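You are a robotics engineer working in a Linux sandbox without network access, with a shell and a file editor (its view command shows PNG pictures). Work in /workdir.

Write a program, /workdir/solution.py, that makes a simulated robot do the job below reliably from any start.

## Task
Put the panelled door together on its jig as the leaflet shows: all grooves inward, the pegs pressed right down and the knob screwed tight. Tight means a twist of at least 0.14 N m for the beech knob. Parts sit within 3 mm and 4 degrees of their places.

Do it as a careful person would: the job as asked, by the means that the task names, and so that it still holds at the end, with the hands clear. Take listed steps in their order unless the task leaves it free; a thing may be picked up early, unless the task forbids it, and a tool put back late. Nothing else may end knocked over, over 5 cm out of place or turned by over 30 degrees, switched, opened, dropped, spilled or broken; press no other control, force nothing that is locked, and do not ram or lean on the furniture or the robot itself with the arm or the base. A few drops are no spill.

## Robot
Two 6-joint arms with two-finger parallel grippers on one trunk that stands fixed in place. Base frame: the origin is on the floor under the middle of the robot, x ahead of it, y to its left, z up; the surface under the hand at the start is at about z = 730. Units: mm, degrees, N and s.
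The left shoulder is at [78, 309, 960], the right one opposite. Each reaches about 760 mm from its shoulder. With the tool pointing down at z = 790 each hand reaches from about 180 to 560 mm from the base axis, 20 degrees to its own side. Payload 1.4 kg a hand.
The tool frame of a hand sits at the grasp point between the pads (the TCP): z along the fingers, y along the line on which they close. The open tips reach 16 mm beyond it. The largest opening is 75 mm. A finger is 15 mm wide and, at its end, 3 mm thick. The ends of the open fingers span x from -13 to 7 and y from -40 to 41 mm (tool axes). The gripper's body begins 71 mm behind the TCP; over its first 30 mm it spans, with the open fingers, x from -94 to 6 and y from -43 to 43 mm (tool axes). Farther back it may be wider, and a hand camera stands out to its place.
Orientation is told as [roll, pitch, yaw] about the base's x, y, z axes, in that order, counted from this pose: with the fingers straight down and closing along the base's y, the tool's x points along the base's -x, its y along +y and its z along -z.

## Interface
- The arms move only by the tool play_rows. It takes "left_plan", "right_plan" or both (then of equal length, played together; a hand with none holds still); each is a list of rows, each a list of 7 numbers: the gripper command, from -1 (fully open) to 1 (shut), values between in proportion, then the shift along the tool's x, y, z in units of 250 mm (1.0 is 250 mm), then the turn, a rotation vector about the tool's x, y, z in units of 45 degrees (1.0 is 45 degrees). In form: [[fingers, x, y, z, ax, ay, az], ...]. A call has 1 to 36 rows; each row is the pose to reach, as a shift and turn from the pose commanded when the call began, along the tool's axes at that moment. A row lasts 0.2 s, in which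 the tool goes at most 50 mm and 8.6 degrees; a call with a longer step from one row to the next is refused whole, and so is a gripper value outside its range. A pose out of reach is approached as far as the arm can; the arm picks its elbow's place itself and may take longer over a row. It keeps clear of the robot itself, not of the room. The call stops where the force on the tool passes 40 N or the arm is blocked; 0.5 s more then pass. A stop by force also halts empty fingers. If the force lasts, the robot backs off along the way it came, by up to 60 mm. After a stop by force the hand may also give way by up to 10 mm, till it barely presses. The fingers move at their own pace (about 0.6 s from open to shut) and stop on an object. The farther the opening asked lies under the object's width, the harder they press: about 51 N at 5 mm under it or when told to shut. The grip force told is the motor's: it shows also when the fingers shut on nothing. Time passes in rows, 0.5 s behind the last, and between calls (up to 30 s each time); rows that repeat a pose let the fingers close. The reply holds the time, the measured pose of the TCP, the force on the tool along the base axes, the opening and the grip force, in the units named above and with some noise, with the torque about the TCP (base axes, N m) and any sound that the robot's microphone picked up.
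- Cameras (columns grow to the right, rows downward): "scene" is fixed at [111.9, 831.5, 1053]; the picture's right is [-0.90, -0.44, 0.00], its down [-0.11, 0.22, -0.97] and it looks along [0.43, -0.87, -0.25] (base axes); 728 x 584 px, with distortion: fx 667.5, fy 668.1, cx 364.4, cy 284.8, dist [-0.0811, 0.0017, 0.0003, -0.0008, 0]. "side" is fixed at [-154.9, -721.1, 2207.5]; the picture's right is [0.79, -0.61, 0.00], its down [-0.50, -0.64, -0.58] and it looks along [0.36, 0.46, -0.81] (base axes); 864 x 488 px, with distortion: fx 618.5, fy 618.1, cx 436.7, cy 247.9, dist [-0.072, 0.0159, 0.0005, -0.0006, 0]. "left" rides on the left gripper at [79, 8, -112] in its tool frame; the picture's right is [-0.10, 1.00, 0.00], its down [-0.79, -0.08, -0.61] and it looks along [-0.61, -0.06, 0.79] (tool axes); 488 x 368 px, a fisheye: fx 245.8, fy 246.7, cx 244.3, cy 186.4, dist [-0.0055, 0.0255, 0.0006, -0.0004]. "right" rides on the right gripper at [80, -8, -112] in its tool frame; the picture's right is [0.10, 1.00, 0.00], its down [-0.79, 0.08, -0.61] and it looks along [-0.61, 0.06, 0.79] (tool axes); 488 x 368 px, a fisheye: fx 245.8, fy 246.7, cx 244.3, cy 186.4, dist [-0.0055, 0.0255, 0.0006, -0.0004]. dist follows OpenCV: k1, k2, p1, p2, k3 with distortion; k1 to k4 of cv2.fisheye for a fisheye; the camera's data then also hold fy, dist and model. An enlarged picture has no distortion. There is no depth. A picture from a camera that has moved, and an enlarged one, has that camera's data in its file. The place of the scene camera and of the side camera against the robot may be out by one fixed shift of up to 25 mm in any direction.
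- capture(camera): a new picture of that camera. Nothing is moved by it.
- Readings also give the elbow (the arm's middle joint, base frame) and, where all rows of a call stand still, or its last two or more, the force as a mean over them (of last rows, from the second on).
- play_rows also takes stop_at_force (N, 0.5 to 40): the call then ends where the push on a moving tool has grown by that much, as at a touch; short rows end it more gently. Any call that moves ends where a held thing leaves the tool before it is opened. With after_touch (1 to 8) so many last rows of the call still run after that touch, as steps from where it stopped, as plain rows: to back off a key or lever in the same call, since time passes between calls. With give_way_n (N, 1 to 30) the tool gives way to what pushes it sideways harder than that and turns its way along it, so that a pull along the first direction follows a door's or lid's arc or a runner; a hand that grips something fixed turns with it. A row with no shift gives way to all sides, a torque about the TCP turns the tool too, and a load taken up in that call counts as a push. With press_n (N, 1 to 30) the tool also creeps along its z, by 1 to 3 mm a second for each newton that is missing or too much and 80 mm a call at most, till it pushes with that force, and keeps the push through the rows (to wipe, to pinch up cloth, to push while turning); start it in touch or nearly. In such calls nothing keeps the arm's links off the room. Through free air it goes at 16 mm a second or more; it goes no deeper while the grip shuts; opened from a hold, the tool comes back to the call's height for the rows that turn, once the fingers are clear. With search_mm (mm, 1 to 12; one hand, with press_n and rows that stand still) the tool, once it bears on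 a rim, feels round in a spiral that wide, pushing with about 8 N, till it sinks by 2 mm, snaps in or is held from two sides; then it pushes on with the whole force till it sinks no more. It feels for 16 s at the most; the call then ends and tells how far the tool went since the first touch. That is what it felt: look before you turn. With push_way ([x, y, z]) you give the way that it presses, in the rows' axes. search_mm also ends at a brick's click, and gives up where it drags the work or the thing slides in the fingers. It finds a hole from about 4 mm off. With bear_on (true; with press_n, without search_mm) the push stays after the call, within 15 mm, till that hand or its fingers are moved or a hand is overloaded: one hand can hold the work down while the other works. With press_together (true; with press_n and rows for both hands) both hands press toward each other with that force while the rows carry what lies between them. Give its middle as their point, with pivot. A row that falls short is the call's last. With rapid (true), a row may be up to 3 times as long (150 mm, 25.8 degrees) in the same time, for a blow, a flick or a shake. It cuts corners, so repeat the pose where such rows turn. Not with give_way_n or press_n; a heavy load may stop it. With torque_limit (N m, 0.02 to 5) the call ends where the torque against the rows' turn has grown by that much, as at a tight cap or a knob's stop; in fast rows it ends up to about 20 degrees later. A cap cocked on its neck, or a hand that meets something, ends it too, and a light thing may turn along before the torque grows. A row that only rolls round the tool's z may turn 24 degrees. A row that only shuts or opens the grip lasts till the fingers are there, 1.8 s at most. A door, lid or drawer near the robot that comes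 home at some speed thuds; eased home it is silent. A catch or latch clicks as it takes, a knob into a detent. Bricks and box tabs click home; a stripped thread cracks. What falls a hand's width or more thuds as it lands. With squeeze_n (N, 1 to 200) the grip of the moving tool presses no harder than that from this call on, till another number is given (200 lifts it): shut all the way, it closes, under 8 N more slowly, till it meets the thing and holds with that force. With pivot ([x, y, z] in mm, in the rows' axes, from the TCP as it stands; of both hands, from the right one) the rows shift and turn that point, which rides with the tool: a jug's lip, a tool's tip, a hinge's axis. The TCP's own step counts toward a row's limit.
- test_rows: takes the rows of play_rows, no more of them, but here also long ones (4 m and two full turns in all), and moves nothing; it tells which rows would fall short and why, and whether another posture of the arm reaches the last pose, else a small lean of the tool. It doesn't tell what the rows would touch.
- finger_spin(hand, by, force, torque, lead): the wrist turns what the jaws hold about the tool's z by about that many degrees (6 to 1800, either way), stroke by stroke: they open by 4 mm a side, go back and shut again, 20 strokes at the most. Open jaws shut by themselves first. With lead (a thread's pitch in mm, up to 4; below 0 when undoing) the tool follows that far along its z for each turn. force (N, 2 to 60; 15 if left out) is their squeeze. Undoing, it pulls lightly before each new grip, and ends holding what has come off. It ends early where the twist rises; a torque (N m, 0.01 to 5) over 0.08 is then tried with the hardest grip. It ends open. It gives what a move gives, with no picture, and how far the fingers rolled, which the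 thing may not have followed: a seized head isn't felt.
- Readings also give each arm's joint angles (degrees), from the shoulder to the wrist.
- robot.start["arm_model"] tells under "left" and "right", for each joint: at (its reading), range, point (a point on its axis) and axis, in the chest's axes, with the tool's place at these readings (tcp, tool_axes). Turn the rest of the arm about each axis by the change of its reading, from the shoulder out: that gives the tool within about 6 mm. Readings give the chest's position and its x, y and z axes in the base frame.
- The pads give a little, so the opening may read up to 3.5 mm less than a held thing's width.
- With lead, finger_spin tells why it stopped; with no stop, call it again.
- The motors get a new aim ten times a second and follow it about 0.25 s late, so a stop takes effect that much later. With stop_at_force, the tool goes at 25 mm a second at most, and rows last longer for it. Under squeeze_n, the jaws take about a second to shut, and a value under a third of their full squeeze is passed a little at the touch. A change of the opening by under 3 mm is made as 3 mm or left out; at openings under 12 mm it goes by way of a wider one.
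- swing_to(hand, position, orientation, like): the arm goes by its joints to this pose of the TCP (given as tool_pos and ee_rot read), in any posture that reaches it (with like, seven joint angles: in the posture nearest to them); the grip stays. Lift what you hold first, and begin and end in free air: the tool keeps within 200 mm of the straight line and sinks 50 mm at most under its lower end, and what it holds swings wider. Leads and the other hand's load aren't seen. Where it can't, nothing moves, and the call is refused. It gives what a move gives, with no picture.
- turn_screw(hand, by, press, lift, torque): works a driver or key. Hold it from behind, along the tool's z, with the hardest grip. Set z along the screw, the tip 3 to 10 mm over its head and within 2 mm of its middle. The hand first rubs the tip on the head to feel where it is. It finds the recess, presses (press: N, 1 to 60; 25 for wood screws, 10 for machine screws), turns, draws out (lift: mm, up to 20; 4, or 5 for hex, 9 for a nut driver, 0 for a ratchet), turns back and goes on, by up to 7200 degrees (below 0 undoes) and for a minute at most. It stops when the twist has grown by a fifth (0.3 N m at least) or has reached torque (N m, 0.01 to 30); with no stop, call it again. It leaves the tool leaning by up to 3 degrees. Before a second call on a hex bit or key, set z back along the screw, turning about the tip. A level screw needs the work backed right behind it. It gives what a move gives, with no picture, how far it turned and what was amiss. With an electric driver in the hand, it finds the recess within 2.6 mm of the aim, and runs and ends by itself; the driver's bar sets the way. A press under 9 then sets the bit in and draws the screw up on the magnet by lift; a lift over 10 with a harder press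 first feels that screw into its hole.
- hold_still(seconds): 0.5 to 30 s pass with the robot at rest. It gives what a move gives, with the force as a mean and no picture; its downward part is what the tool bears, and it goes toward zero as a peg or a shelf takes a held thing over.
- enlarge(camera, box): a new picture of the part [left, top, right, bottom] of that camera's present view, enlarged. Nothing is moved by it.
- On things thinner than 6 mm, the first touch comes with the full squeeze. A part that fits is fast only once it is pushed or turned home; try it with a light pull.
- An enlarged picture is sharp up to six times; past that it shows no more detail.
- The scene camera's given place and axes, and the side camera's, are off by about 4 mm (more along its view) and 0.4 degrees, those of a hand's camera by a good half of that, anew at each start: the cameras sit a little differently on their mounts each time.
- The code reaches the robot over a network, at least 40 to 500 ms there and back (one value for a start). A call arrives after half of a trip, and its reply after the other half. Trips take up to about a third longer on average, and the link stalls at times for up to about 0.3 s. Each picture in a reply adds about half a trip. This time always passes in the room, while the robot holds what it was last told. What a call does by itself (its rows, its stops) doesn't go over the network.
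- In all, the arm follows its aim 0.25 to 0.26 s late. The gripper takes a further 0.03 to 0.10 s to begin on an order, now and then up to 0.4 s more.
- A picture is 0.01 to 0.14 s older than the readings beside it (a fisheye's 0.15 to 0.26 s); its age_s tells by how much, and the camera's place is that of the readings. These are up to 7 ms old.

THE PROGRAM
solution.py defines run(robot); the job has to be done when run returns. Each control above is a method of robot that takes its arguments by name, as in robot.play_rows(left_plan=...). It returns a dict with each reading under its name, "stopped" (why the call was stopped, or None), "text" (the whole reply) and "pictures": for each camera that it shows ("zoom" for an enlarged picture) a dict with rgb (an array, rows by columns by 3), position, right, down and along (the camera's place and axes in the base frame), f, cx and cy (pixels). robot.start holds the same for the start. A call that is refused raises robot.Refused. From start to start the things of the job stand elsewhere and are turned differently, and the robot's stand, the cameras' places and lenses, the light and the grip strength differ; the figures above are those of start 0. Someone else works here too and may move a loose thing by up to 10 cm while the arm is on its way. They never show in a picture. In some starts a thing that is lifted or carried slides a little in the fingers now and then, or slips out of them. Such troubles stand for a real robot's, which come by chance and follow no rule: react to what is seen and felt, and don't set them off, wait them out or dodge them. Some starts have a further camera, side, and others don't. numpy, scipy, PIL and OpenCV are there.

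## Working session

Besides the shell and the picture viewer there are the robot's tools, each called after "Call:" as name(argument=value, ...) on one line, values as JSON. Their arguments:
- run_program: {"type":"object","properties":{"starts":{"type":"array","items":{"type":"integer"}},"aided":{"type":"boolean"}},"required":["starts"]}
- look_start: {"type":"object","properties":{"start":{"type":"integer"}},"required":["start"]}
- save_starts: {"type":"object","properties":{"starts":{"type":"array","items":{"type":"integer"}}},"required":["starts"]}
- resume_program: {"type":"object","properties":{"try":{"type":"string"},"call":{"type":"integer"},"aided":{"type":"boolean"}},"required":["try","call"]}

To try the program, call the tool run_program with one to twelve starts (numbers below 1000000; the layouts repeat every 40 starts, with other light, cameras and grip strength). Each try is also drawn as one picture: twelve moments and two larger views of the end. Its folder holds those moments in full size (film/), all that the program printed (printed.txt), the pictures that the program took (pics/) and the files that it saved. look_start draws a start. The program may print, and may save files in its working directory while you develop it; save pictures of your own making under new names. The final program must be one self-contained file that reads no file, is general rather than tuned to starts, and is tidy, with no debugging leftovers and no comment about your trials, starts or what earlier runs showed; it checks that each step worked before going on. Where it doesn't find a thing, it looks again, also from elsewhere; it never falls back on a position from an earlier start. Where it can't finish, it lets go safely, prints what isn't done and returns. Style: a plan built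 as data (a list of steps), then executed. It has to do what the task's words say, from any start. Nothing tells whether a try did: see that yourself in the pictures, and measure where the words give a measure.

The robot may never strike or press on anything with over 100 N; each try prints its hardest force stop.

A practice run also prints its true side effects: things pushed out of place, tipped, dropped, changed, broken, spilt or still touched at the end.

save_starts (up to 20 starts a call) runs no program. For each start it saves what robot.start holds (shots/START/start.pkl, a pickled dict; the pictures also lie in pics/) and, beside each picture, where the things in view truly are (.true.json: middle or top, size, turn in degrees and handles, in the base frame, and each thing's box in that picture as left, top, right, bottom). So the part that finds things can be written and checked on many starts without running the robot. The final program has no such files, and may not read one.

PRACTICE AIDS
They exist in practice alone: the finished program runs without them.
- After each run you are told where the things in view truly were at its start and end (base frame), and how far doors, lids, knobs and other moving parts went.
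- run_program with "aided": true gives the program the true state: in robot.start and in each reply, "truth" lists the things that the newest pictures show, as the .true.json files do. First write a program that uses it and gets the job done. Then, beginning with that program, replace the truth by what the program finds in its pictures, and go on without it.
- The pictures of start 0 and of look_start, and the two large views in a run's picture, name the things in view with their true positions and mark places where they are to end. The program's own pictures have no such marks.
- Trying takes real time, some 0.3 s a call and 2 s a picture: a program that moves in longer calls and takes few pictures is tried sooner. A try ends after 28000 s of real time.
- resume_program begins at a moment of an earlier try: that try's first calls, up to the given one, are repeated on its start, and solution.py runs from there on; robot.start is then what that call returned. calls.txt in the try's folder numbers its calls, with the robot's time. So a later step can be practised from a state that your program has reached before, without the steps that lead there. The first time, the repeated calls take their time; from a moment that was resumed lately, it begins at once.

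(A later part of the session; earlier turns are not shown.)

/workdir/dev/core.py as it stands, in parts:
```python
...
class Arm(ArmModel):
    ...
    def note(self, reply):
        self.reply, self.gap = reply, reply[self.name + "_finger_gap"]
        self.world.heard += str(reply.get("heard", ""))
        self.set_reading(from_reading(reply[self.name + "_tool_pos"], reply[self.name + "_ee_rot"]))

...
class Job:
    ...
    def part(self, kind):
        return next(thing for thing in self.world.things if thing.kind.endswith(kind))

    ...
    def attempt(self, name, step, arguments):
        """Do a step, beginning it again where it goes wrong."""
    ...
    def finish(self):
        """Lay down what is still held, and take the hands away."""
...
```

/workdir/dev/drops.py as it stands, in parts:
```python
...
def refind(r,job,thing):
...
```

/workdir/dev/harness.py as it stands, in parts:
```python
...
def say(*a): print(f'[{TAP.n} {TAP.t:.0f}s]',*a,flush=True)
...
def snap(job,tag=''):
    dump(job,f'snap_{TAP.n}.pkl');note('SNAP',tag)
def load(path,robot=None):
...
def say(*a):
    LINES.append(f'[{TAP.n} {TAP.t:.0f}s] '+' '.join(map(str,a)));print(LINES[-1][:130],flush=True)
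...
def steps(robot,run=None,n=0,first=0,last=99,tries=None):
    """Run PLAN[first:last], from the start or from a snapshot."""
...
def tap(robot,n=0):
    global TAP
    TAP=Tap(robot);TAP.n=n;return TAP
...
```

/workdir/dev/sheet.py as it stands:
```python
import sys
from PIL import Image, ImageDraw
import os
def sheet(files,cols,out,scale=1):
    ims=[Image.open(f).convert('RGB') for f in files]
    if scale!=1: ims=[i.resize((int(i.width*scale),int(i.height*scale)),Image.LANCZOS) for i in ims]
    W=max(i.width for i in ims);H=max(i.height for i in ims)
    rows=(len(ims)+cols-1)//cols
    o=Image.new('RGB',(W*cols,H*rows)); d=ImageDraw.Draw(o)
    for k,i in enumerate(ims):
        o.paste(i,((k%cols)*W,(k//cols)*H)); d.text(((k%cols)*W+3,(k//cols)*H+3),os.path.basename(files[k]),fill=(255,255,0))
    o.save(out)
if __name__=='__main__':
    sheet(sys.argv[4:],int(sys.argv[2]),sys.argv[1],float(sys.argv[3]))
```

Call:
run_program(starts=[356,327], aided=true)

```text
start 356: the program ran to its end; ended at 392 s after 79 calls; force stops 0; side effects: door short muntin is still touched; picture: runs/063_start356/film.png
truly, at the start (base frame, mm): knob stile middle [482.0, 105.0, 766.0], turned -90.0 degrees; end rail middle [397.0, 327.0, 760.0], turned -90.0 degrees; end rail middle [397.0, 467.0, 760.0], turned -90.0 degrees; middle rail middle [397.0, 397.0, 760.0], turned -90.0 degrees; long muntin middle [259.0, 395.0, 760.0], turned -90.0 degrees; short muntin middle [197.0, 375.0, 760.0], turned -90.0 degrees; long panel middle [463.0, -180.0, 759.0], turned -90.0 degrees; short panel middle [287.0, -127.0, 759.0], turned -90.0 degrees; long panel middle [376.0, -180.0, 759.0], turned -90.0 degrees; short panel middle [287.0, -244.0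, 759.0], turned -90.0 degrees; walnut peg middle [207.0, -100.0, 769.0], turned -90.0 degrees; walnut peg middle [207.0, -138.0, 769.0], turned -90.0 degrees; walnut peg middle [207.0, -176.0, 769.0], turned -90.0 degrees; walnut peg middle [207.0, -214.0, 769.0], turned -90.0 degrees; beech knob middle [207.0, -267.0, 765.0], turned -90.0 degrees; door jig board middle [335.0, 105.0, 747.0], turned -90.0 degrees
truly, at the end (base frame, mm): knob stile middle [482.0, 105.0, 766.0], turned -90.0 degrees; end rail middle [397.0, 327.0, 760.0], turned -90.0 degrees; end rail middle [397.0, 467.0, 760.0], turned -90.0 degrees; middle rail middle [397.0, 397.0, 760.0], turned -90.0 degrees; long muntin middle [259.0, 395.0, 760.0], turned -90.0 degrees; short muntin middle [256.0, 420.0, 982.0], turned 180.0 degrees; long panel middle [463.0, -180.0, 759.0], turned -90.0 degrees; short panel middle [287.0, -127.0, 759.0], turned -90.0 degrees; long panel middle [376.0, -180.0, 759.0], turned -90.0 degrees; short panel middle [287.0, -244.0, 759.0], turned -90.0 degrees; walnut peg middle [207.0, -100.0, 769.0], turned -90.0 degrees; walnut peg middle [207.0, -138.0, 769.0], turned -90.0 degrees; walnut peg middle [207.0, -176.0, 769.0], turned -90.0 degrees; walnut peg middle [207.0, -214.0, 769.0], turned -90.0 degrees; beech knob middle [207.0, -267.0, 765.0], turned -90.0 degrees; door jig board middle [335.0, 105.0, 747.0], turned -90.0 degrees
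[37 156s]   !! play_rows stopped in row 34 (left hand): the arm was blocked None
[40 162s] rolled short muntin at (-53.3 19.3 34.0|-48.1 48.1 135.0)
[78 380s] T not found: short muntin [(-79, 315, 232, 24)]
[78 380s] TROUBLE not found: short muntin
real 601 s 0@0 1@6

start 327: the program ran to its end; ended at 865 s after 276 calls; force stops 0; side effects: none; picture: runs/063_start327/film.png
truly, at the start (base frame, mm): knob stile middle [632.0, 5.0, 766.0], turned -90.0 degrees; end rail middle [547.0, 227.0, 760.0], turned -90.0 degrees; end rail middle [547.0, 367.0, 760.0], turned -90.0 degrees; middle rail middle [547.0, 297.0, 760.0], turned -90.0 degrees; long muntin middle [409.0, 295.0, 760.0], turned -90.0 degrees; short muntin middle [347.0, 275.0, 760.0], turned -90.0 degrees; long panel middle [613.0, -280.0, 759.0], turned -90.0 degrees; short panel middle [437.0, -227.0, 759.0], turned -90.0 degrees; long panel middle [526.0, -280.0, 759.0], turned -90.0 degrees; short panel middle [437.0, -344.0, 759.0], turned -90.0 degrees; walnut peg middle [357.0, -200.0, 769.0], turned -90.0 degrees; walnut peg middle [357.0, -238.0, 769.0], turned -90.0 degrees; walnut peg middle [357.0, -276.0, 769.0], turned -90.0 degrees; walnut peg middle [357.0, -314.0, 769.0], turned -90.0 degrees; beech knob middle [357.0, -367.0, 765.0], turned -90.0 degrees; door jig board middle [485.0, 5.0, 747.0], turned -90.0 degrees
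truly, at the end (base frame, mm): knob stile middle [632.0, 5.0, 766.0], turned -90.0 degrees; end rail middle [515.0, 279.0, 760.0], turned -90.0 degrees; end rail middle [547.0, 367.0, 760.0], turned -90.0 degrees; middle rail middle [516.0, 225.0, 760.0], turned 90.0 degrees; long muntin middle [394.0, 281.0, 760.0], turned -90.0 degrees; short muntin middle [335.0, 227.0, 760.0], turned -90.0 degrees; long panel middle [613.0, -280.0, 759.0], turned -90.0 degrees; short panel middle [437.0, -227.0, 759.0], turned -90.0 degrees; long panel middle [526.0, -280.0, 759.0], turned -90.0 degrees; short panel middle [437.0, -344.0, 759.0], turned -90.0 degrees; walnut peg middle [357.0, -200.0, 769.0], turned -90.0 degrees; walnut peg middle [357.0, -238.0, 769.0], turned -90.0 degrees; walnut peg middle [357.0, -276.0, 769.0], turned -90.0 degrees; walnut peg middle [357.0, -314.0, 769.0], turned -90.0 degrees; beech knob middle [357.0, -367.0, 765.0], turned -90.0 degrees
[30 119s] rolled short muntin at (-80.2 124.0 24.6|57.8 -35.8 -31.8)
[32 126s]  found short  (-71.5 133.1 0.0|0.0 0.0 145.7) (-71, 133, 10, 0)
[43 164s] rolled short muntin at (-38.2 15.7 24.7|19.8 -65.0 -73.1)
[45 170s]  found short  (-23.8 18.9 0.0|0.0 0.0 105.9) (-24, 19, 10, 0)
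[74 249s] rolled long muntin at (-85.1 -65.3 24.8|-50.1 -46.0 -137.4)
[78 265s]  found long m (-74.5 -73.1 0.0|0.0 0.0 41.2) (-74, -73, 10, 0)
[100 343s] rolled long muntin at (9.7 -87.2 24.6|-7.7 -67.6 -96.5)
[104 359s]  found long m (17.6 -89.0 0.0|0.0 0.0 82.4) (18, -88, 10, 0)
[153 499s] rolled middle rail at (-66.1 -90.3 27.2|-61.9 -28.2 -155.5)
[157 515s]  found middle (-61.3 -99.2 0.0|0.0 0.0 23.3) (-61, -99, 10, 0)
[167 548s] rolled middle rail at (-73.4 125.2 27.5|67.9 3.5 3.0)
[171 564s]  found middle (-70.8 128.7 0.0|0.0 0.0 1.2) (-70, 129, 10, 0)
[201 647s] rolled end rail at (-23.0 -79.3 29.0|-30.0 -61.0 -116.2)
[204 662s]  found end ra (-11.0 -84.8 0.0|0.0 0.0 -118.3) (-11, -85, 10, 0)
[233 748s] rolled end rail at (-97.8 -54.4 29.5|68.0 2.5 2.1)
[235 755s]  found end ra (-95.3 -40.0 0.0|0.0 0.0 -1.0) (-95, -40, 10, 0)
real 904 s 0@0 1@6
```

```bash
cd /workdir; ls runs/058_start327/snap*; cat > solution.py <<'E'
import sys;sys.path.insert(0,'/workdir/dev')
from drops import *
import drops
def run(robot):
    r=tap(robot,381);job=load('/workdir/runs/058_start327/snap_381.pkl',r);rng=np.random.default_rng(6);core.TRIES=5;drops.B=(485,5)
    try:
        t=job.part('short muntin')
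        for a in job.arms: a.note(robot.start);a.command=None
        t.lost=True;t.trail=t.trail or [t.T]
        refind(r,job,t)
        job.attempt(*PLAN[8])
    except Trouble as e: say('TROUBLE',e)
    finally: snap(job);job.finish();finish()
E
tail -3 runs/058_start327/calls.txt; grep -n "^38[0-3] " runs/058_start327/calls.txt
```

```text
runs/058_start327/snap_381.pkl
380 1205.0 s play_rows
381 1205.4 s capture
382 1213.8 s play_rows
380:380 1205.0 s play_rows
381:381 1205.4 s capture
382:382 1213.8 s play_rows
```

Call:
resume_program(try="058_start327", call=381, aided=true)

```text
start 327: the program ran to its end; ended at 1418 s after 76 calls; force stops 0; side effects: none; picture: runs/064_start327/film.png
truly, at the start (base frame, mm): knob stile middle [632.0, 5.0, 766.0], turned -90.0 degrees; end rail middle [547.0, 227.0, 760.0], turned -90.0 degrees; end rail middle [547.0, 367.0, 760.0], turned -90.0 degrees; middle rail middle [547.0, 297.0, 760.0], turned -90.0 degrees; long muntin middle [409.0, 295.0, 760.0], turned -90.0 degrees; short muntin middle [347.0, 275.0, 760.0], turned -90.0 degrees; long panel middle [613.0, -280.0, 759.0], turned -90.0 degrees; short panel middle [437.0, -227.0, 759.0], turned -90.0 degrees; long panel middle [526.0, -280.0, 759.0], turned -90.0 degrees; short panel middle [437.0, -344.0, 759.0], turned -90.0 degrees; walnut peg middle [357.0, -200.0, 769.0], turned -90.0 degrees; walnut peg middle [357.0, -238.0, 769.0], turned -90.0 degrees; walnut peg middle [357.0, -276.0, 769.0], turned -90.0 degrees; walnut peg middle [357.0, -314.0, 769.0], turned -90.0 degrees; beech knob middle [357.0, -367.0, 765.0], turned -90.0 degrees; door jig board middle [485.0, 5.0, 747.0], turned -90.0 degrees
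truly, at the end (base frame, mm): knob stile middle [632.0, 5.0, 766.0], turned -90.0 degrees; end rail middle [473.0, -135.0, 760.0], turned -90.0 degrees; end rail middle [474.0, 146.0, 760.0], turned 90.0 degrees; middle rail middle [474.0, 31.0, 760.0], turned -90.0 degrees; long muntin middle [474.0, -51.0, 760.0], turned -90.0 degrees; short muntin middle [473.0, 87.0, 760.0], turned 91.0 degrees; long panel middle [613.0, -280.0, 759.0], turned -90.0 degrees; short panel middle [512.0, 88.0, 759.0], turned 90.0 degrees; long panel middle [512.0, -50.0, 759.0], turned -90.0 degrees; short panel middle [437.0, -344.0, 759.0], turned -90.0 degrees; walnut peg middle [357.0, -200.0, 769.0], turned -90.0 degrees; walnut peg middle [357.0, -238.0, 769.0], turned -90.0 degrees; walnut peg middle [357.0, -276.0, 769.0], turned -90.0 degrees; walnut peg middle [357.0, -314.0, 769.0], turned -90.0 degrees; beech knob middle [357.0, -367.0, 765.0], turned -90.0 degrees
[386 1220s]  found fallen (-71.9 88.5 0.0|0.0 0.0 1.0) (-71, 89, 15, 90)
[400 1262s]  righted (-87.1 226.0 0.0|0.0 0.0 0.5) (-87, 226, 10, 180)
real 561 s 8@400
```

```bash
cd /workdir; mkdir -p dev/bak/m; cp dev/src/*.py dev/bak/m/; cat > solution.py <<'E'
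import sys;sys.path.insert(0,'/workdir/dev')
from harness import *
def run(robot): steps(robot,tries=8)
E
df -h /workdir | tail -1
```

```text
/dev/vda        252G  8.3G   73G  11% /
```

Call:
run_program(starts=[357,358,359,360,361,362,363,364,365,366,367,369])

```text
start 357: the program ran to its end; ended at 1725 s after 658 calls; force stops 0; side effects: none; picture: runs/065_start357/film.png
truly, at the start (base frame, mm): knob stile middle [532.0, -45.0, 766.0], turned -90.0 degrees; end rail middle [447.0, 177.0, 760.0], turned -90.0 degrees; end rail middle [447.0, 317.0, 760.0], turned -90.0 degrees; middle rail middle [447.0, 247.0, 760.0], turned -90.0 degrees; long muntin middle [309.0, 245.0, 760.0], turned -90.0 degrees; short muntin middle [247.0, 225.0, 760.0], turned -90.0 degrees; long panel middle [513.0, -330.0, 759.0], turned -90.0 degrees; short panel middle [337.0, -277.0, 759.0], turned -90.0 degrees; long panel middle [426.0, -330.0, 759.0], turned -90.0 degrees; short panel middle [337.0, -394.0, 759.0], turned -90.0 degrees; walnut peg middle [257.0, -250.0, 769.0], turned -90.0 degrees; walnut peg middle [257.0, -288.0, 769.0], turned -90.0 degrees; walnut peg middle [257.0, -326.0, 769.0], turned -90.0 degrees; walnut peg middle [257.0, -364.0, 769.0], turned -90.0 degrees; beech knob middle [257.0, -417.0, 765.0], turned -90.0 degrees; door jig board middle [385.0, -45.0, 747.0], turned -90.0 degrees
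truly, at the end (base frame, mm): knob stile middle [292.0, -45.0, 766.0], turned -90.0 degrees; end rail middle [373.0, -185.0, 760.0], turned -90.0 degrees; end rail middle [374.0, 95.0, 760.0], turned 90.0 degrees; middle rail middle [373.0, -19.0, 760.0], turned -90.0 degrees; long muntin middle [374.0, -101.0, 760.0], turned -90.0 degrees; short muntin middle [374.0, 37.0, 760.0], turned -90.0 degrees; long panel middle [336.0, -101.0, 759.0], turned -90.0 degrees; short panel middle [336.0, 37.0, 759.0], turned -90.0 degrees; long panel middle [412.0, -100.0, 759.0], turned 90.0 degrees; short panel middle [412.0, 37.0, 759.0], turned 90.0 degrees; walnut peg middle [295.0, -183.0, 770.0], turned -75.0 degrees; walnut peg middle [296.0, 93.0, 770.0], turned -134.0 degrees; walnut peg middle [452.0, 93.0, 770.0], turned 90.0 degrees; walnut peg middle [451.0, -183.0, 770.0], turned -105.0 degrees; beech knob middle [292.0, -19.0, 785.0], turned -10.0 degrees
[643 1662s] The knob is tight: the wrist reads 0.26 N m.
real 2569 s 0@0 1@6 2@19 3@66 4@90 5@131 6@176 7@222 8@265 9@304 10@340 11@377 12@412 13@448 14@472 15@497 16@530 17@551 18@644 19@651

start 358: the program ran to its end; ended at 1704 s after 713 calls; force stops 0; side effects: none; picture: runs/065_start358/film.png
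truly, at the start (base frame, mm): knob stile middle [532.0, 55.0, 766.0], turned -90.0 degrees; end rail middle [447.0, 277.0, 760.0], turned -90.0 degrees; end rail middle [447.0, 417.0, 760.0], turned -90.0 degrees; middle rail middle [447.0, 347.0, 760.0], turned -90.0 degrees; long muntin middle [309.0, 345.0, 760.0], turned -90.0 degrees; short muntin middle [247.0, 325.0, 760.0], turned -90.0 degrees; long panel middle [513.0, -230.0, 759.0], turned -90.0 degrees; short panel middle [337.0, -177.0, 759.0], turned -90.0 degrees; long panel middle [426.0, -230.0, 759.0], turned -90.0 degrees; short panel middle [337.0, -294.0, 759.0], turned -90.0 degrees; walnut peg middle [257.0, -150.0, 769.0], turned -90.0 degrees; walnut peg middle [257.0, -188.0, 769.0], turned -90.0 degrees; walnut peg middle [257.0, -226.0, 769.0], turned -90.0 degrees; walnut peg middle [257.0, -264.0, 769.0], turned -90.0 degrees; beech knob middle [257.0, -317.0, 765.0], turned -90.0 degrees; door jig board middle [385.0, 55.0, 747.0], turned -90.0 degrees
truly, at the end (base frame, mm): knob stile middle [292.0, 55.0, 766.0], turned -90.0 degrees; end rail middle [373.0, -85.0, 760.0], turned -90.0 degrees; end rail middle [374.0, 195.0, 760.0], turned 90.0 degrees; middle rail middle [374.0, 81.0, 760.0], turned -90.0 degrees; long muntin middle [374.0, -1.0, 760.0], turned 90.0 degrees; short muntin middle [374.0, 137.0, 760.0], turned 90.0 degrees; long panel middle [335.0, -1.0, 759.0], turned -90.0 degrees; short panel middle [412.0, 137.0, 759.0], turned -90.0 degrees; long panel middle [412.0, -2.0, 759.0], turned -90.0 degrees; short panel middle [335.0, 137.0, 759.0], turned -90.0 degrees; walnut peg middle [295.0, 193.0, 770.0], turned -163.0 degrees; walnut peg middle [452.0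, 193.0, 770.0], turned 149.0 degrees; walnut peg middle [451.0, -83.0, 770.0], turned -148.0 degrees; walnut peg middle [295.0, -83.0, 770.0], turned -60.0 degrees; beech knob middle [292.0, 81.0, 785.0], turned -106.0 degrees
[431 1014s] knob stile: the knob stile sticks. Trying again.
[699 1650s] The knob is tight: the wrist reads 0.33 N m.
real 2517 s 0@0 1@6 2@19 3@46 4@79 5@119 6@162 7@225 8@265 9@303 10@339 11@376 12@461 13@496 14@530 15@553 16@585 17@605 18@700 19@706

start 359: the program ran to its end; ended at 1674 s after 694 calls; force stops 0; side effects: none; picture: runs/065_start359/film.png
truly, at the start (base frame, mm): knob stile middle [532.0, 105.0, 766.0], turned -90.0 degrees; end rail middle [447.0, 327.0, 760.0], turned -90.0 degrees; end rail middle [447.0, 467.0, 760.0], turned -90.0 degrees; middle rail middle [447.0, 397.0, 760.0], turned -90.0 degrees; long muntin middle [309.0, 395.0, 760.0], turned -90.0 degrees; short muntin middle [247.0, 375.0, 760.0], turned -90.0 degrees; long panel middle [513.0, -180.0, 759.0], turned -90.0 degrees; short panel middle [337.0, -127.0, 759.0], turned -90.0 degrees; long panel middle [426.0, -180.0, 759.0], turned -90.0 degrees; short panel middle [337.0, -244.0, 759.0], turned -90.0 degrees; walnut peg middle [257.0, -100.0, 769.0], turned -90.0 degrees; walnut peg middle [257.0, -138.0, 769.0], turned -90.0 degrees; walnut peg middle [257.0, -176.0, 769.0], turned -90.0 degrees; walnut peg middle [257.0, -214.0, 769.0], turned -90.0 degrees; beech knob middle [257.0, -267.0, 765.0], turned -90.0 degrees; door jig board middle [385.0, 105.0, 747.0], turned -90.0 degrees
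truly, at the end (base frame, mm): knob stile middle [293.0, 105.0, 766.0], turned -90.0 degrees; end rail middle [374.0, -35.0, 760.0], turned -90.0 degrees; end rail middle [374.0, 245.0, 760.0], turned 90.0 degrees; middle rail middle [374.0, 131.0, 760.0], turned -90.0 degrees; long muntin middle [374.0, 49.0, 760.0], turned 90.0 degrees; short muntin middle [374.0, 187.0, 760.0], turned 90.0 degrees; long panel middle [335.0, 49.0, 759.0], turned 90.0 degrees; short panel middle [413.0, 187.0, 759.0], turned -90.0 degrees; long panel middle [413.0, 49.0, 759.0], turned -90.0 degrees; short panel middle [336.0, 187.0, 759.0], turned -90.0 degrees; walnut peg middle [296.0, 243.0, 770.0], turned -104.0 degrees; walnut peg middle [452.0, 243.0, 770.0], turned -150.0 degrees; walnut peg middle [296.0, -33.0, 770.0], turned -76.0 degrees; walnut peg middle [452.0, -33.0, 770.0], turned -180.0 degrees; beech knob middle [293.0, 131.0, 785.0], turned -151.0 degrees; door jig board middle [385.0, 105.0, 747.0], turned -90.0 degrees
[684 1644s] The knob is tight: the wrist reads 0.25 N m.
real 2470 s 0@0 1@6 2@18 3@43 4@66 5@108 6@150 7@196 8@240 9@277 10@312 11@369 12@430 13@463 14@497 15@532 16@565 17@590 18@685 19@689

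start 360: the program ran to its end; ended at 1836 s after 728 calls; force stops 0; side effects: none; picture: runs/065_start360/film.png
truly, at the start (base frame, mm): knob stile middle [632.0, 55.0, 766.0], turned -90.0 degrees; end rail middle [547.0, 277.0, 760.0], turned -90.0 degrees; end rail middle [547.0, 417.0, 760.0], turned -90.0 degrees; middle rail middle [547.0, 347.0, 760.0], turned -90.0 degrees; long muntin middle [409.0, 345.0, 760.0], turned -90.0 degrees; short muntin middle [347.0, 325.0, 760.0], turned -90.0 degrees; long panel middle [613.0, -230.0, 759.0], turned -90.0 degrees; short panel middle [437.0, -177.0, 759.0], turned -90.0 degrees; long panel middle [526.0, -230.0, 759.0], turned -90.0 degrees; short panel middle [437.0, -294.0, 759.0], turned -90.0 degrees; walnut peg middle [357.0, -150.0, 769.0], turned -90.0 degrees; walnut peg middle [357.0, -188.0, 769.0], turned -90.0 degrees; walnut peg middle [357.0, -226.0, 769.0], turned -90.0 degrees; walnut peg middle [357.0, -264.0, 769.0], turned -90.0 degrees; beech knob middle [357.0, -317.0, 765.0], turned -90.0 degrees; door jig board middle [485.0, 55.0, 747.0], turned -90.0 degrees
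truly, at the end (base frame, mm): knob stile middle [393.0, 55.0, 766.0], turned -90.0 degrees; end rail middle [473.0, -85.0, 760.0], turned -90.0 degrees; end rail middle [474.0, 195.0, 760.0], turned 90.0 degrees; middle rail middle [474.0, 81.0, 760.0], turned -90.0 degrees; long muntin middle [474.0, -1.0, 760.0], turned 90.0 degrees; short muntin middle [475.0, 137.0, 760.0], turned 90.0 degrees; long panel middle [435.0, -1.0, 759.0], turned 89.0 degrees; short panel middle [513.0, 137.0, 759.0], turned -90.0 degrees; long panel middle [512.0, -1.0, 759.0], turned -90.0 degrees; short panel middle [437.0, 137.0, 759.0], turned -90.0 degrees; walnut peg middle [396.0, 193.0, 770.0], turned 76.0 degrees; walnut peg middle [552.0, 192.0, 770.0], turned -29.0 degrees; walnut peg middle [395.0, -83.0, 770.0], turned -75.0 degrees; walnut peg middle [552.0, -84.0, 770.0], turned 180.0 degrees; beech knob middle [393.0, 81.0, 785.0], turned -153.0 degrees
[714 1778s] The knob is tight: the wrist reads 0.42 N m.
real 2653 s 0@0 1@11 2@22 3@48 4@72 5@115 6@178 7@230 8@270 9@310 10@347 11@396 12@462 13@496 14@523 15@557 16@583 17@601 18@715 19@721

start 361: the program ran to its end; ended at 2051 s after 800 calls; force stops 0; side effects: none; picture: runs/065_start361/film.png
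truly, at the start (base frame, mm): knob stile middle [532.0, 105.0, 766.0], turned -90.0 degrees; end rail middle [447.0, 327.0, 760.0], turned -90.0 degrees; end rail middle [447.0, 467.0, 760.0], turned -90.0 degrees; middle rail middle [447.0, 397.0, 760.0], turned -90.0 degrees; long muntin middle [309.0, 395.0, 760.0], turned -90.0 degrees; short muntin middle [247.0, 375.0, 760.0], turned -90.0 degrees; long panel middle [513.0, -180.0, 759.0], turned -90.0 degrees; short panel middle [337.0, -127.0, 759.0], turned -90.0 degrees; long panel middle [426.0, -180.0, 759.0], turned -90.0 degrees; short panel middle [337.0, -244.0, 759.0], turned -90.0 degrees; walnut peg middle [257.0, -100.0, 769.0], turned -90.0 degrees; walnut peg middle [257.0, -138.0, 769.0], turned -90.0 degrees; walnut peg middle [257.0, -176.0, 769.0], turned -90.0 degrees; walnut peg middle [257.0, -214.0, 769.0], turned -90.0 degrees; beech knob middle [257.0, -267.0, 765.0], turned -90.0 degrees; door jig board middle [385.0, 105.0, 747.0], turned -90.0 degrees
truly, at the end (base frame, mm): knob stile middle [293.0, 105.0, 766.0], turned -90.0 degrees; end rail middle [374.0, -35.0, 760.0], turned -90.0 degrees; end rail middle [374.0, 245.0, 760.0], turned 90.0 degrees; middle rail middle [374.0, 131.0, 760.0], turned -90.0 degrees; long muntin middle [374.0, 49.0, 760.0], turned 90.0 degrees; short muntin middle [374.0, 187.0, 760.0], turned 90.0 degrees; long panel middle [335.0, 49.0, 759.0], turned 90.0 degrees; short panel middle [412.0, 187.0, 759.0], turned -90.0 degrees; long panel middle [412.0, 48.0, 759.0], turned -90.0 degrees; short panel middle [336.0, 187.0, 759.0], turned -90.0 degrees; walnut peg middle [296.0, 243.0, 770.0], turned -120.0 degrees; walnut peg middle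 [452.0, 242.0, 770.0], turned -126.0 degrees; walnut peg middle [296.0, -33.0, 770.0], turned -75.0 degrees; walnut peg middle [452.0, -34.0, 770.0], turned 162.0 degrees; beech knob middle [293.0, 131.0, 785.0], turned -137.0 degrees; door jig board middle [385.0, 105.0, 747.0], turned -90.0 degrees
[491 1082s]   !! play_rows stopped in row 7 (right hand): the held thing left the tool None
[492 1083s] right peg of the hinge stile: the peg slipped out of the fingers. Trying again.
[544 1273s] right peg of the hinge stile: the peg was not found. Trying again.
[605 1500s] right peg of the hinge stile: the peg was not found. Trying again.
[788 2013s] The knob is tight: the wrist reads 0.35 N m.
real 2820 s 0@0 1@6 2@18 3@43 4@66 5@107 6@148 7@199 8@239 9@276 10@330 11@367 12@391 13@414 14@448 15@483 16@662 17@681 18@789 19@793

start 362: the program ran to its end; ended at 1730 s after 739 calls; force stops 0; side effects: none; picture: runs/065_start362/film.png
truly, at the start (base frame, mm): knob stile middle [632.0, 105.0, 766.0], turned -90.0 degrees; end rail middle [547.0, 327.0, 760.0], turned -90.0 degrees; end rail middle [547.0, 467.0, 760.0], turned -90.0 degrees; middle rail middle [547.0, 397.0, 760.0], turned -90.0 degrees; long muntin middle [409.0, 395.0, 760.0], turned -90.0 degrees; short muntin middle [347.0, 375.0, 760.0], turned -90.0 degrees; long panel middle [613.0, -180.0, 759.0], turned -90.0 degrees; short panel middle [437.0, -127.0, 759.0], turned -90.0 degrees; long panel middle [526.0, -180.0, 759.0], turned -90.0 degrees; short panel middle [437.0, -244.0, 759.0], turned -90.0 degrees; walnut peg middle [357.0, -100.0, 769.0], turned -90.0 degrees; walnut peg middle [357.0, -138.0, 769.0], turned -90.0 degrees; walnut peg middle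 [357.0, -176.0, 769.0], turned -90.0 degrees; walnut peg middle [357.0, -214.0, 769.0], turned -90.0 degrees; beech knob middle [357.0, -267.0, 765.0], turned -90.0 degrees; door jig board middle [485.0, 105.0, 747.0], turned -90.0 degrees
truly, at the end (base frame, mm): knob stile middle [392.0, 105.0, 766.0], turned -90.0 degrees; end rail middle [473.0, -35.0, 760.0], turned -90.0 degrees; end rail middle [474.0, 245.0, 760.0], turned 90.0 degrees; middle rail middle [474.0, 131.0, 760.0], turned -90.0 degrees; long muntin middle [474.0, 49.0, 760.0], turned 90.0 degrees; short muntin middle [474.0, 187.0, 760.0], turned 90.0 degrees; long panel middle [435.0, 50.0, 759.0], turned -90.0 degrees; short panel middle [512.0, 187.0, 759.0], turned -90.0 degrees; long panel middle [512.0, 49.0, 759.0], turned -90.0 degrees; short panel middle [436.0, 187.0, 759.0], turned -90.0 degrees; walnut peg middle [396.0, 243.0, 770.0], turned -150.0 degrees; walnut peg middle [552.0, 242.0, 770.0], turned -49.0 degrees; walnut peg middle [551.0, -34.0, 770.0], turned 149.0 degrees; walnut peg middle [395.0, -33.0, 770.0], turned -89.0 degrees; beech knob middle [393.0, 131.0, 785.0], turned -23.0 degrees
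[726 1683s] The knob is tight: the wrist reads 0.28 N m.
real 2514 s 0@0 1@6 2@34 3@63 4@88 5@135 6@178 7@232 8@271 9@308 10@360 11@415 12@460 13@496 14@542 15@577 16@603 17@639 18@727 19@733

start 363: the program ran to its end; ended at 1677 s after 731 calls; force stops 0; side effects: none; picture: runs/065_start363/film.png
truly, at the start (base frame, mm): knob stile middle [532.0, -45.0, 766.0], turned -90.0 degrees; end rail middle [447.0, 177.0, 760.0], turned -90.0 degrees; end rail middle [447.0, 317.0, 760.0], turned -90.0 degrees; middle rail middle [447.0, 247.0, 760.0], turned -90.0 degrees; long muntin middle [309.0, 245.0, 760.0], turned -90.0 degrees; short muntin middle [247.0, 225.0, 760.0], turned -90.0 degrees; long panel middle [513.0, -330.0, 759.0], turned -90.0 degrees; short panel middle [337.0, -277.0, 759.0], turned -90.0 degrees; long panel middle [426.0, -330.0, 759.0], turned -90.0 degrees; short panel middle [337.0, -394.0, 759.0], turned -90.0 degrees; walnut peg middle [257.0, -250.0, 769.0], turned -90.0 degrees; walnut peg middle [257.0, -288.0, 769.0], turned -90.0 degrees; walnut peg middle [257.0, -326.0, 769.0], turned -90.0 degrees; walnut peg middle [257.0, -364.0, 769.0], turned -90.0 degrees; beech knob middle [257.0, -417.0, 765.0], turned -90.0 degrees; door jig board middle [385.0, -45.0, 747.0], turned -90.0 degrees
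truly, at the end (base frame, mm): knob stile middle [292.0, -44.0, 766.0], turned -90.0 degrees; end rail middle [372.0, -185.0, 760.0], turned -90.0 degrees; end rail middle [374.0, 95.0, 760.0], turned 90.0 degrees; middle rail middle [373.0, -19.0, 760.0], turned -90.0 degrees; long muntin middle [373.0, -101.0, 760.0], turned -90.0 degrees; short muntin middle [373.0, 37.0, 760.0], turned -90.0 degrees; long panel middle [335.0, -101.0, 759.0], turned 90.0 degrees; short panel middle [335.0, 37.0, 759.0], turned -90.0 degrees; long panel middle [411.0, -101.0, 759.0], turned 90.0 degrees; short panel middle [411.0, 37.0, 759.0], turned 90.0 degrees; walnut peg middle [451.0, 93.0, 770.0], turned -179.0 degrees; walnut peg middle [295.0, 94.0, 770.0], turned -122.0 degrees; walnut peg middle [450.0, -183.0, 770.0], turned -95.0 degrees; walnut peg middle [294.0, -182.0, 770.0], turned -46.0 degrees; beech knob middle [292.0, -18.0, 785.0], turned -13.0 degrees
[100 260s]   !! play_rows stopped in row 7 (left hand): the held thing left the tool None
[101 262s] left end rail: the end rail slipped out of the fingers. Trying again.
[255 617s]   !! play_rows stopped in row 6 (left hand): the held thing left the tool None
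[256 619s] long muntin: the long muntin slipped out of the fingers. Trying again.
[700 1573s] The knob is tight: the wrist reads 0.32 N m.
real 2440 s 0@0 1@6 2@18 3@64 4@93 5@155 6@201 7@248 8@305 9@343 10@380 11@416 12@444 13@477 14@514 15@538 16@570 17@588 18@701 19@724

start 364: the program ran to its end; ended at 1605 s after 691 calls; force stops 0; side effects: none; picture: runs/065_start364/film.png
truly, at the start (base frame, mm): knob stile middle [632.0, 105.0, 766.0], turned -90.0 degrees; end rail middle [547.0, 327.0, 760.0], turned -90.0 degrees; end rail middle [547.0, 467.0, 760.0], turned -90.0 degrees; middle rail middle [547.0, 397.0, 760.0], turned -90.0 degrees; long muntin middle [409.0, 395.0, 760.0], turned -90.0 degrees; short muntin middle [347.0, 375.0, 760.0], turned -90.0 degrees; long panel middle [613.0, -180.0, 759.0], turned -90.0 degrees; short panel middle [437.0, -127.0, 759.0], turned -90.0 degrees; long panel middle [526.0, -180.0, 759.0], turned -90.0 degrees; short panel middle [437.0, -244.0, 759.0], turned -90.0 degrees; walnut peg middle [357.0, -100.0, 769.0], turned -90.0 degrees; walnut peg middle [357.0, -138.0, 769.0], turned -90.0 degrees; walnut peg middle [357.0, -176.0, 769.0], turned -90.0 degrees; walnut peg middle [357.0, -214.0, 769.0], turned -90.0 degrees; beech knob middle [357.0, -267.0, 765.0], turned -90.0 degrees; door jig board middle [485.0, 105.0, 747.0], turned -90.0 degrees
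truly, at the end (base frame, mm): knob stile middle [392.0, 105.0, 766.0], turned -90.0 degrees; end rail middle [473.0, -35.0, 760.0], turned -90.0 degrees; end rail middle [474.0, 245.0, 760.0], turned 90.0 degrees; middle rail middle [473.0, 131.0, 760.0], turned -90.0 degrees; long muntin middle [474.0, 49.0, 760.0], turned 90.0 degrees; short muntin middle [474.0, 187.0, 760.0], turned 90.0 degrees; long panel middle [436.0, 50.0, 759.0], turned -90.0 degrees; short panel middle [512.0, 187.0, 759.0], turned -90.0 degrees; long panel middle [512.0, 49.0, 759.0], turned -90.0 degrees; short panel middle [436.0, 187.0, 759.0], turned -90.0 degrees; walnut peg middle [396.0, 243.0, 770.0], turned 60.0 degrees; walnut peg middle [552.0, 242.0, 770.0], turned 90.0 degrees; walnut peg middle [551.0, -34.0, 770.0], turned 149.0 degrees; walnut peg middle [395.0, -33.0, 770.0], turned -104.0 degrees; beech knob middle [393.0, 131.0, 785.0], turned -29.0 degrees
[678 1556s] The knob is tight: the wrist reads 0.24 N m.
real 2318 s 0@0 1@6 2@19 3@45 4@68 5@112 6@171 7@217 8@254 9@290 10@344 11@400 12@428 13@464 14@489 15@524 16@548 17@585 18@679 19@685

start 365: the program ran to its end; ended at 1846 s after 720 calls; force stops 0; side effects: none; picture: runs/065_start365/film.png
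truly, at the start (base frame, mm): knob stile middle [482.0, -45.0, 766.0], turned -90.0 degrees; end rail middle [397.0, 177.0, 760.0], turned -90.0 degrees; end rail middle [397.0, 317.0, 760.0], turned -90.0 degrees; middle rail middle [397.0, 247.0, 760.0], turned -90.0 degrees; long muntin middle [259.0, 245.0, 760.0], turned -90.0 degrees; short muntin middle [197.0, 225.0, 760.0], turned -90.0 degrees; long panel middle [463.0, -330.0, 759.0], turned -90.0 degrees; short panel middle [287.0, -277.0, 759.0], turned -90.0 degrees; long panel middle [376.0, -330.0, 759.0], turned -90.0 degrees; short panel middle [287.0, -394.0, 759.0], turned -90.0 degrees; walnut peg middle [207.0, -250.0, 769.0], turned -90.0 degrees; walnut peg middle [207.0, -288.0, 769.0], turned -90.0 degrees; walnut peg middle [207.0, -326.0, 769.0], turned -90.0 degrees; walnut peg middle [207.0, -364.0, 769.0], turned -90.0 degrees; beech knob middle [207.0, -417.0, 765.0], turned -90.0 degrees; door jig board middle [335.0, -45.0, 747.0], turned -90.0 degrees
truly, at the end (base frame, mm): knob stile middle [242.0, -45.0, 766.0], turned -90.0 degrees; end rail middle [323.0, -185.0, 760.0], turned -90.0 degrees; end rail middle [324.0, 95.0, 760.0], turned 90.0 degrees; middle rail middle [324.0, -19.0, 760.0], turned -90.0 degrees; long muntin middle [324.0, -101.0, 760.0], turned -90.0 degrees; short muntin middle [324.0, 37.0, 760.0], turned -90.0 degrees; long panel middle [286.0, -101.0, 759.0], turned 90.0 degrees; short panel middle [286.0, 37.0, 759.0], turned -90.0 degrees; long panel middle [362.0, -101.0, 759.0], turned 90.0 degrees; short panel middle [362.0, 37.0, 759.0], turned 90.0 degrees; walnut peg middle [246.0, 93.0, 770.0], turned -133.0 degrees; walnut peg middle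 [402.0, 93.0, 770.0], turned 45.0 degrees; walnut peg middle [245.0, -183.0, 770.0], turned -13.0 degrees; walnut peg middle [401.0, -183.0, 770.0], turned -121.0 degrees; beech knob middle [242.0, -19.0, 785.0], turned -62.0 degrees
[705 1784s] The knob is tight: the wrist reads 0.31 N m.
real 2690 s 0@0 1@6 2@18 3@61 4@85 5@126 6@180 7@236 8@282 9@338 10@383 11@442 12@469 13@504 14@527 15@559 16@593 17@613 18@706 19@713

start 366: the program ran to its end; ended at 591 s after 158 calls; force stops 0; side effects: none; picture: runs/065_start366/film.png
truly, at the start (base frame, mm): knob stile middle [482.0, 5.0, 766.0], turned -90.0 degrees; end rail middle [397.0, 227.0, 760.0], turned -90.0 degrees; end rail middle [397.0, 367.0, 760.0], turned -90.0 degrees; middle rail middle [397.0, 297.0, 760.0], turned -90.0 degrees; long muntin middle [259.0, 295.0, 760.0], turned -90.0 degrees; short muntin middle [197.0, 275.0, 760.0], turned -90.0 degrees; long panel middle [463.0, -280.0, 759.0], turned -90.0 degrees; short panel middle [287.0, -227.0, 759.0], turned -90.0 degrees; long panel middle [376.0, -280.0, 759.0], turned -90.0 degrees; short panel middle [287.0, -344.0, 759.0], turned -90.0 degrees; walnut peg middle [207.0, -200.0, 769.0], turned -90.0 degrees; walnut peg middle [207.0, -238.0, 769.0], turned -90.0 degrees; walnut peg middle [207.0, -276.0, 769.0], turned -90.0 degrees; walnut peg middle [207.0, -314.0, 769.0], turned -90.0 degrees; beech knob middle [207.0, -367.0, 765.0], turned -90.0 degrees; hinge stile middle [404.0, 5.0, 760.0], turned -90.0 degrees
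truly, at the end (base frame, mm): knob stile middle [482.0, 5.0, 766.0], turned -90.0 degrees; end rail middle [324.0, -134.0, 760.0], turned -90.0 degrees; end rail middle [324.0, 145.0, 760.0], turned 90.0 degrees; middle rail middle [324.0, 31.0, 760.0], turned -90.0 degrees; long muntin middle [259.0, 295.0, 760.0], turned -90.0 degrees; short muntin middle [197.0, 275.0, 760.0], turned -90.0 degrees; long panel middle [463.0, -280.0, 759.0], turned -90.0 degrees; short panel middle [252.0, -219.0, 759.0], turned -89.0 degrees; long panel middle [376.0, -280.0, 759.0], turned -90.0 degrees; short panel middle [287.0, -344.0, 759.0], turned -90.0 degrees; walnut peg middle [207.0, -200.0, 769.0], turned -90.0 degrees; walnut peg middle [207.0, -238.0, 769.0], turned -90.0 degrees; walnut peg middle [207.0, -276.0, 769.0], turned -90.0 degrees; walnut peg middle [207.0, -314.0, 769.0], turned -90.0 degrees; beech knob middle [207.0, -367.0, 765.0], turned -90.0 degrees
[115 316s] first short panel: no hand can take the short panel to its place. Trying again.
[121 351s] first short panel: no hand can take the short panel to its place. Trying again.
[127 388s] first short panel: no hand can take the short panel to its place. Trying again.
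[133 424s] first short panel: no hand can take the short panel to its place. Trying again.
[139 460s] first short panel: no hand can take the short panel to its place. Trying again.
[145 497s] first short panel: no hand can take the short panel to its place. Trying again.
[151 534s] first short panel: no hand can take the short panel to its place. Trying again.
[157 572s] TROUBLE no hand can take the short panel to its place
real 908 s 0@0 1@6 2@18 3@44 4@67

start 367: the program ran to its end; ended at 1920 s after 822 calls; force stops 0; side effects: none; picture: runs/065_start367/film.png
truly, at the start (base frame, mm): knob stile middle [632.0, 5.0, 766.0], turned -90.0 degrees; end rail middle [547.0, 227.0, 760.0], turned -90.0 degrees; end rail middle [547.0, 367.0, 760.0], turned -90.0 degrees; middle rail middle [547.0, 297.0, 760.0], turned -90.0 degrees; long muntin middle [409.0, 295.0, 760.0], turned -90.0 degrees; short muntin middle [347.0, 275.0, 760.0], turned -90.0 degrees; long panel middle [613.0, -280.0, 759.0], turned -90.0 degrees; short panel middle [437.0, -227.0, 759.0], turned -90.0 degrees; long panel middle [526.0, -280.0, 759.0], turned -90.0 degrees; short panel middle [437.0, -344.0, 759.0], turned -90.0 degrees; walnut peg middle [357.0, -200.0, 769.0], turned -90.0 degrees; walnut peg middle [357.0, -238.0, 769.0], turned -90.0 degrees; walnut peg middle [357.0, -276.0, 769.0], turned -90.0 degrees; walnut peg middle [357.0, -314.0, 769.0], turned -90.0 degrees; beech knob middle [357.0, -367.0, 765.0], turned -90.0 degrees; door jig board middle [485.0, 5.0, 747.0], turned -90.0 degrees
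truly, at the end (base frame, mm): knob stile middle [392.0, 6.0, 766.0], turned -90.0 degrees; end rail middle [473.0, -134.0, 760.0], turned -90.0 degrees; end rail middle [474.0, 145.0, 760.0], turned 90.0 degrees; middle rail middle [473.0, 32.0, 760.0], turned -90.0 degrees; long muntin middle [474.0, -50.0, 760.0], turned -90.0 degrees; short muntin middle [474.0, 88.0, 760.0], turned -90.0 degrees; long panel middle [436.0, -50.0, 759.0], turned -90.0 degrees; short panel middle [512.0, 88.0, 759.0], turned 90.0 degrees; long panel middle [512.0, -51.0, 759.0], turned -90.0 degrees; short panel middle [436.0, 88.0, 759.0], turned 90.0 degrees; walnut peg middle [396.0, 144.0, 770.0], turned 120.0 degrees; walnut peg middle [552.0, 143.0, 770.0], turned 76.0 degrees; walnut peg middle [395.0, -132.0, 770.0], turned -61.0 degrees; walnut peg middle [551.0, -133.0, 770.0], turned 179.0 degrees; beech knob middle [392.0, 32.0, 785.0], turned -132.0 degrees
[216 513s]   !! play_rows stopped in row 10 (right hand): the held thing left the tool None
[217 514s] first long panel: the long panel slipped out of the fingers. Trying again.
[493 1134s]   !! play_rows stopped in row 6 (left hand): the held thing left the tool None
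[494 1135s] knob stile: the knob stile slipped out of the fingers. Trying again.
[808 1867s] The knob is tight: the wrist reads 0.28 N m.
real 2683 s 0@0 1@6 2@20 3@73 4@97 5@143 6@205 7@283 8@329 9@367 10@405 11@449 12@545 13@583 14@626 15@659 16@694 17@715 18@809 19@815

start 369: the program ran to its end; ended at 1736 s after 711 calls; force stops 0; side effects: none; picture: runs/065_start369/film.png
truly, at the start (base frame, mm): knob stile middle [582.0, 55.0, 766.0], turned -90.0 degrees; end rail middle [497.0, 277.0, 760.0], turned -90.0 degrees; end rail middle [497.0, 417.0, 760.0], turned -90.0 degrees; middle rail middle [497.0, 347.0, 760.0], turned -90.0 degrees; long muntin middle [359.0, 345.0, 760.0], turned -90.0 degrees; short muntin middle [297.0, 325.0, 760.0], turned -90.0 degrees; long panel middle [563.0, -230.0, 759.0], turned -90.0 degrees; short panel middle [387.0, -177.0, 759.0], turned -90.0 degrees; long panel middle [476.0, -230.0, 759.0], turned -90.0 degrees; short panel middle [387.0, -294.0, 759.0], turned -90.0 degrees; walnut peg middle [307.0, -150.0, 769.0], turned -90.0 degrees; walnut peg middle [307.0, -188.0, 769.0], turned -90.0 degrees; walnut peg middle [307.0, -226.0, 769.0], turned -90.0 degrees; walnut peg middle [307.0, -264.0, 769.0], turned -90.0 degrees; beech knob middle [307.0, -317.0, 765.0], turned -90.0 degrees; door jig board middle [435.0, 55.0, 747.0], turned -90.0 degrees
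truly, at the end (base frame, mm): knob stile middle [343.0, 56.0, 766.0], turned -90.0 degrees; end rail middle [423.0, -84.0, 760.0], turned -90.0 degrees; end rail middle [424.0, 196.0, 760.0], turned 90.0 degrees; middle rail middle [424.0, 82.0, 760.0], turned -90.0 degrees; long muntin middle [424.0, 0.0, 760.0], turned 90.0 degrees; short muntin middle [424.0, 138.0, 760.0], turned -90.0 degrees; long panel middle [386.0, 0.0, 759.0], turned 90.0 degrees; short panel middle [462.0, 137.0, 759.0], turned -90.0 degrees; long panel middle [462.0, -1.0, 759.0], turned -90.0 degrees; short panel middle [386.0, 138.0, 759.0], turned 90.0 degrees; walnut peg middle [346.0, 194.0, 770.0], turned -147.0 degrees; walnut peg middle [502.0, 193.0, 770.0], turned 168.0 degrees; walnut peg middle [345.0, -82.0, 770.0], turned -76.0 degrees; walnut peg middle [501.0, -83.0, 770.0], turned 43.0 degrees; beech knob middle [343.0, 82.0, 785.0], turned -138.0 degrees
[679 1630s] The knob is tight: the wrist reads 0.37 N m.
real 2569 s 0@0 1@6 2@19 3@46 4@72 5@116 6@159 7@224 8@263 9@312 10@349 11@399 12@426 13@461 14@499 15@532 16@566 17@587 18@680 19@704
```

```bash
cd /workdir; sed -n '/===== 5/,$p' runs/065_start366/trace.txt | cut -c1-170 | head -12; ls runs/065_start366/snap*; cat /tmp/mc1.py; python3 dev/sheet.py /tmp/s.png 2 1 $(ls runs/065_start366/look_*.jpg | awk -F_ '$NF>"0108.jpg"' | sed -n '1p;2p')
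```

```text
[109 295s] ===== 5 first short panel
[109 295s] > pick short panel right off0 tilt-8
[113 311s]  look r (-47.0 -233.0 48.6|7.9 -0.4 89.6) corr [-0.1 -0.9 -0.3] sp:0/0.00/0.0 p:19/0.26/0.2 p:20/0.35/0.3 F(-48.2 -232.4 -0.0|0.0 0.0 90.0) [ 1.4  0.3 -0.4] 75
[113 311s] < pick False
[115 316s]  look r (-6.8 -301.2 205.6|0.2 0.3 90.3) corr [ 0.2  0.3 -0.5] sp:0/0.00/0.0 p:23/0.74/0.4 F(-48.1 -232.3 -0.0|0.0 0.0 90.0) [0.1 0.5 0.5] 75.1
[115 316s] first short panel: no hand can take the short panel to its place. Trying again.
[118 338s]  look l (35.1 79.5 129.7|-0.4 9.2 0.1) corr [ 1.5 -0.  -0.2] sp:41/1.00/1.0 F(-82.9 -223.8 0.0|0.0 0.0 90.6) [-0.2  0.1 -0.9] 59.9
[121 351s]  look r (32.7 -83.9 126.6|0.1 9.2 0.1) corr [ 1.4 -0.  -0.7] sp:37/1.00/1.0 F(-83.0 -224.0 0.0|0.0 0.0 90.7) [ 1.  -0.8 -0.6] 75.1
[121 351s] first short panel: no hand can take the short panel to its place. Trying again.
[124 375s]  look l (34.1 80.5 129.2|-0.2 9.4 0.1) corr [ 1.3  0.4 -0.1] sp:39/1.00/1.0 F(-82.9 -224.0 0.0|0.0 0.0 90.7) [-0.8  0.9 -0.3] 59.9
[127 388s]  look r (32.9 -85.2 126.4|0.2 9.3 -0.1) corr [ 0.8 -0.1 -0.5] sp:38/1.00/1.0 F(-83.0 -224.1 0.0|0.0 0.0 90.7) [-1.1 -0.2  0.5] 75.1
[127 388s] first short panel: no hand can take the short panel to its place. Trying again.
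runs/065_start366/snap_0.pkl
runs/065_start366/snap_109.pkl
runs/065_start366/snap_157.pkl
runs/065_start366/snap_18.pkl
runs/065_start366/snap_44.pkl
runs/065_start366/snap_6.pkl
runs/065_start366/snap_67.pkl
import sys;sys.path.insert(0,'/workdir/dev')
from harness import *
import glob,re
rng=np.random.default_rng(int(sys.argv[2]))
run=sys.argv[1]
S=dict((int(a),int(b)) for a,b in re.findall(r'(\d+)@(\d+)',open(f'/workdir/runs/{run}/printed.txt').read()))
for step in (2,3,4,5,6,7,8,9,10,11,16):
    job=load(f'/workdir/runs/{run}/snap_{S[step]}.pkl')
    kind=PLAN[step][2].get('kind','knob')
    res=[]
    for t in [t for t in job.world.things if t.kind==kind and t.goal is None][:1]:
        T0=t.T;sol=job.arms[0].obstacles(t)
        while len(res)<10:
            a=rng.uniform(0,6.28);T=flat(*(T0[:2,3]+rng.uniform(20,100)*np.array([math.cos(a),math.sin(a)])),yaw_of(T0)+rng.uniform(-6,6))
            p=apply(T,t.shape.edges)
            d=min(distances(s,U,p).min() for s,U in sol)
            if d<6 or abs(T[0,3])>165 or abs(T[1,3])>392: continue
            t.T=T;e=ease_of_taking(job.arms,t,T)
            res.append(f'{e:.0f}' if e<20 else f'[{e:.0f} d{d:.0f} {T[0,3]:.0f},{T[1,3]:.0f} {"shove" if plan_shove(job.arms,t) is not None else "NONE"}]')
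    print(step,kind,' '.join(res),flush=True)
```

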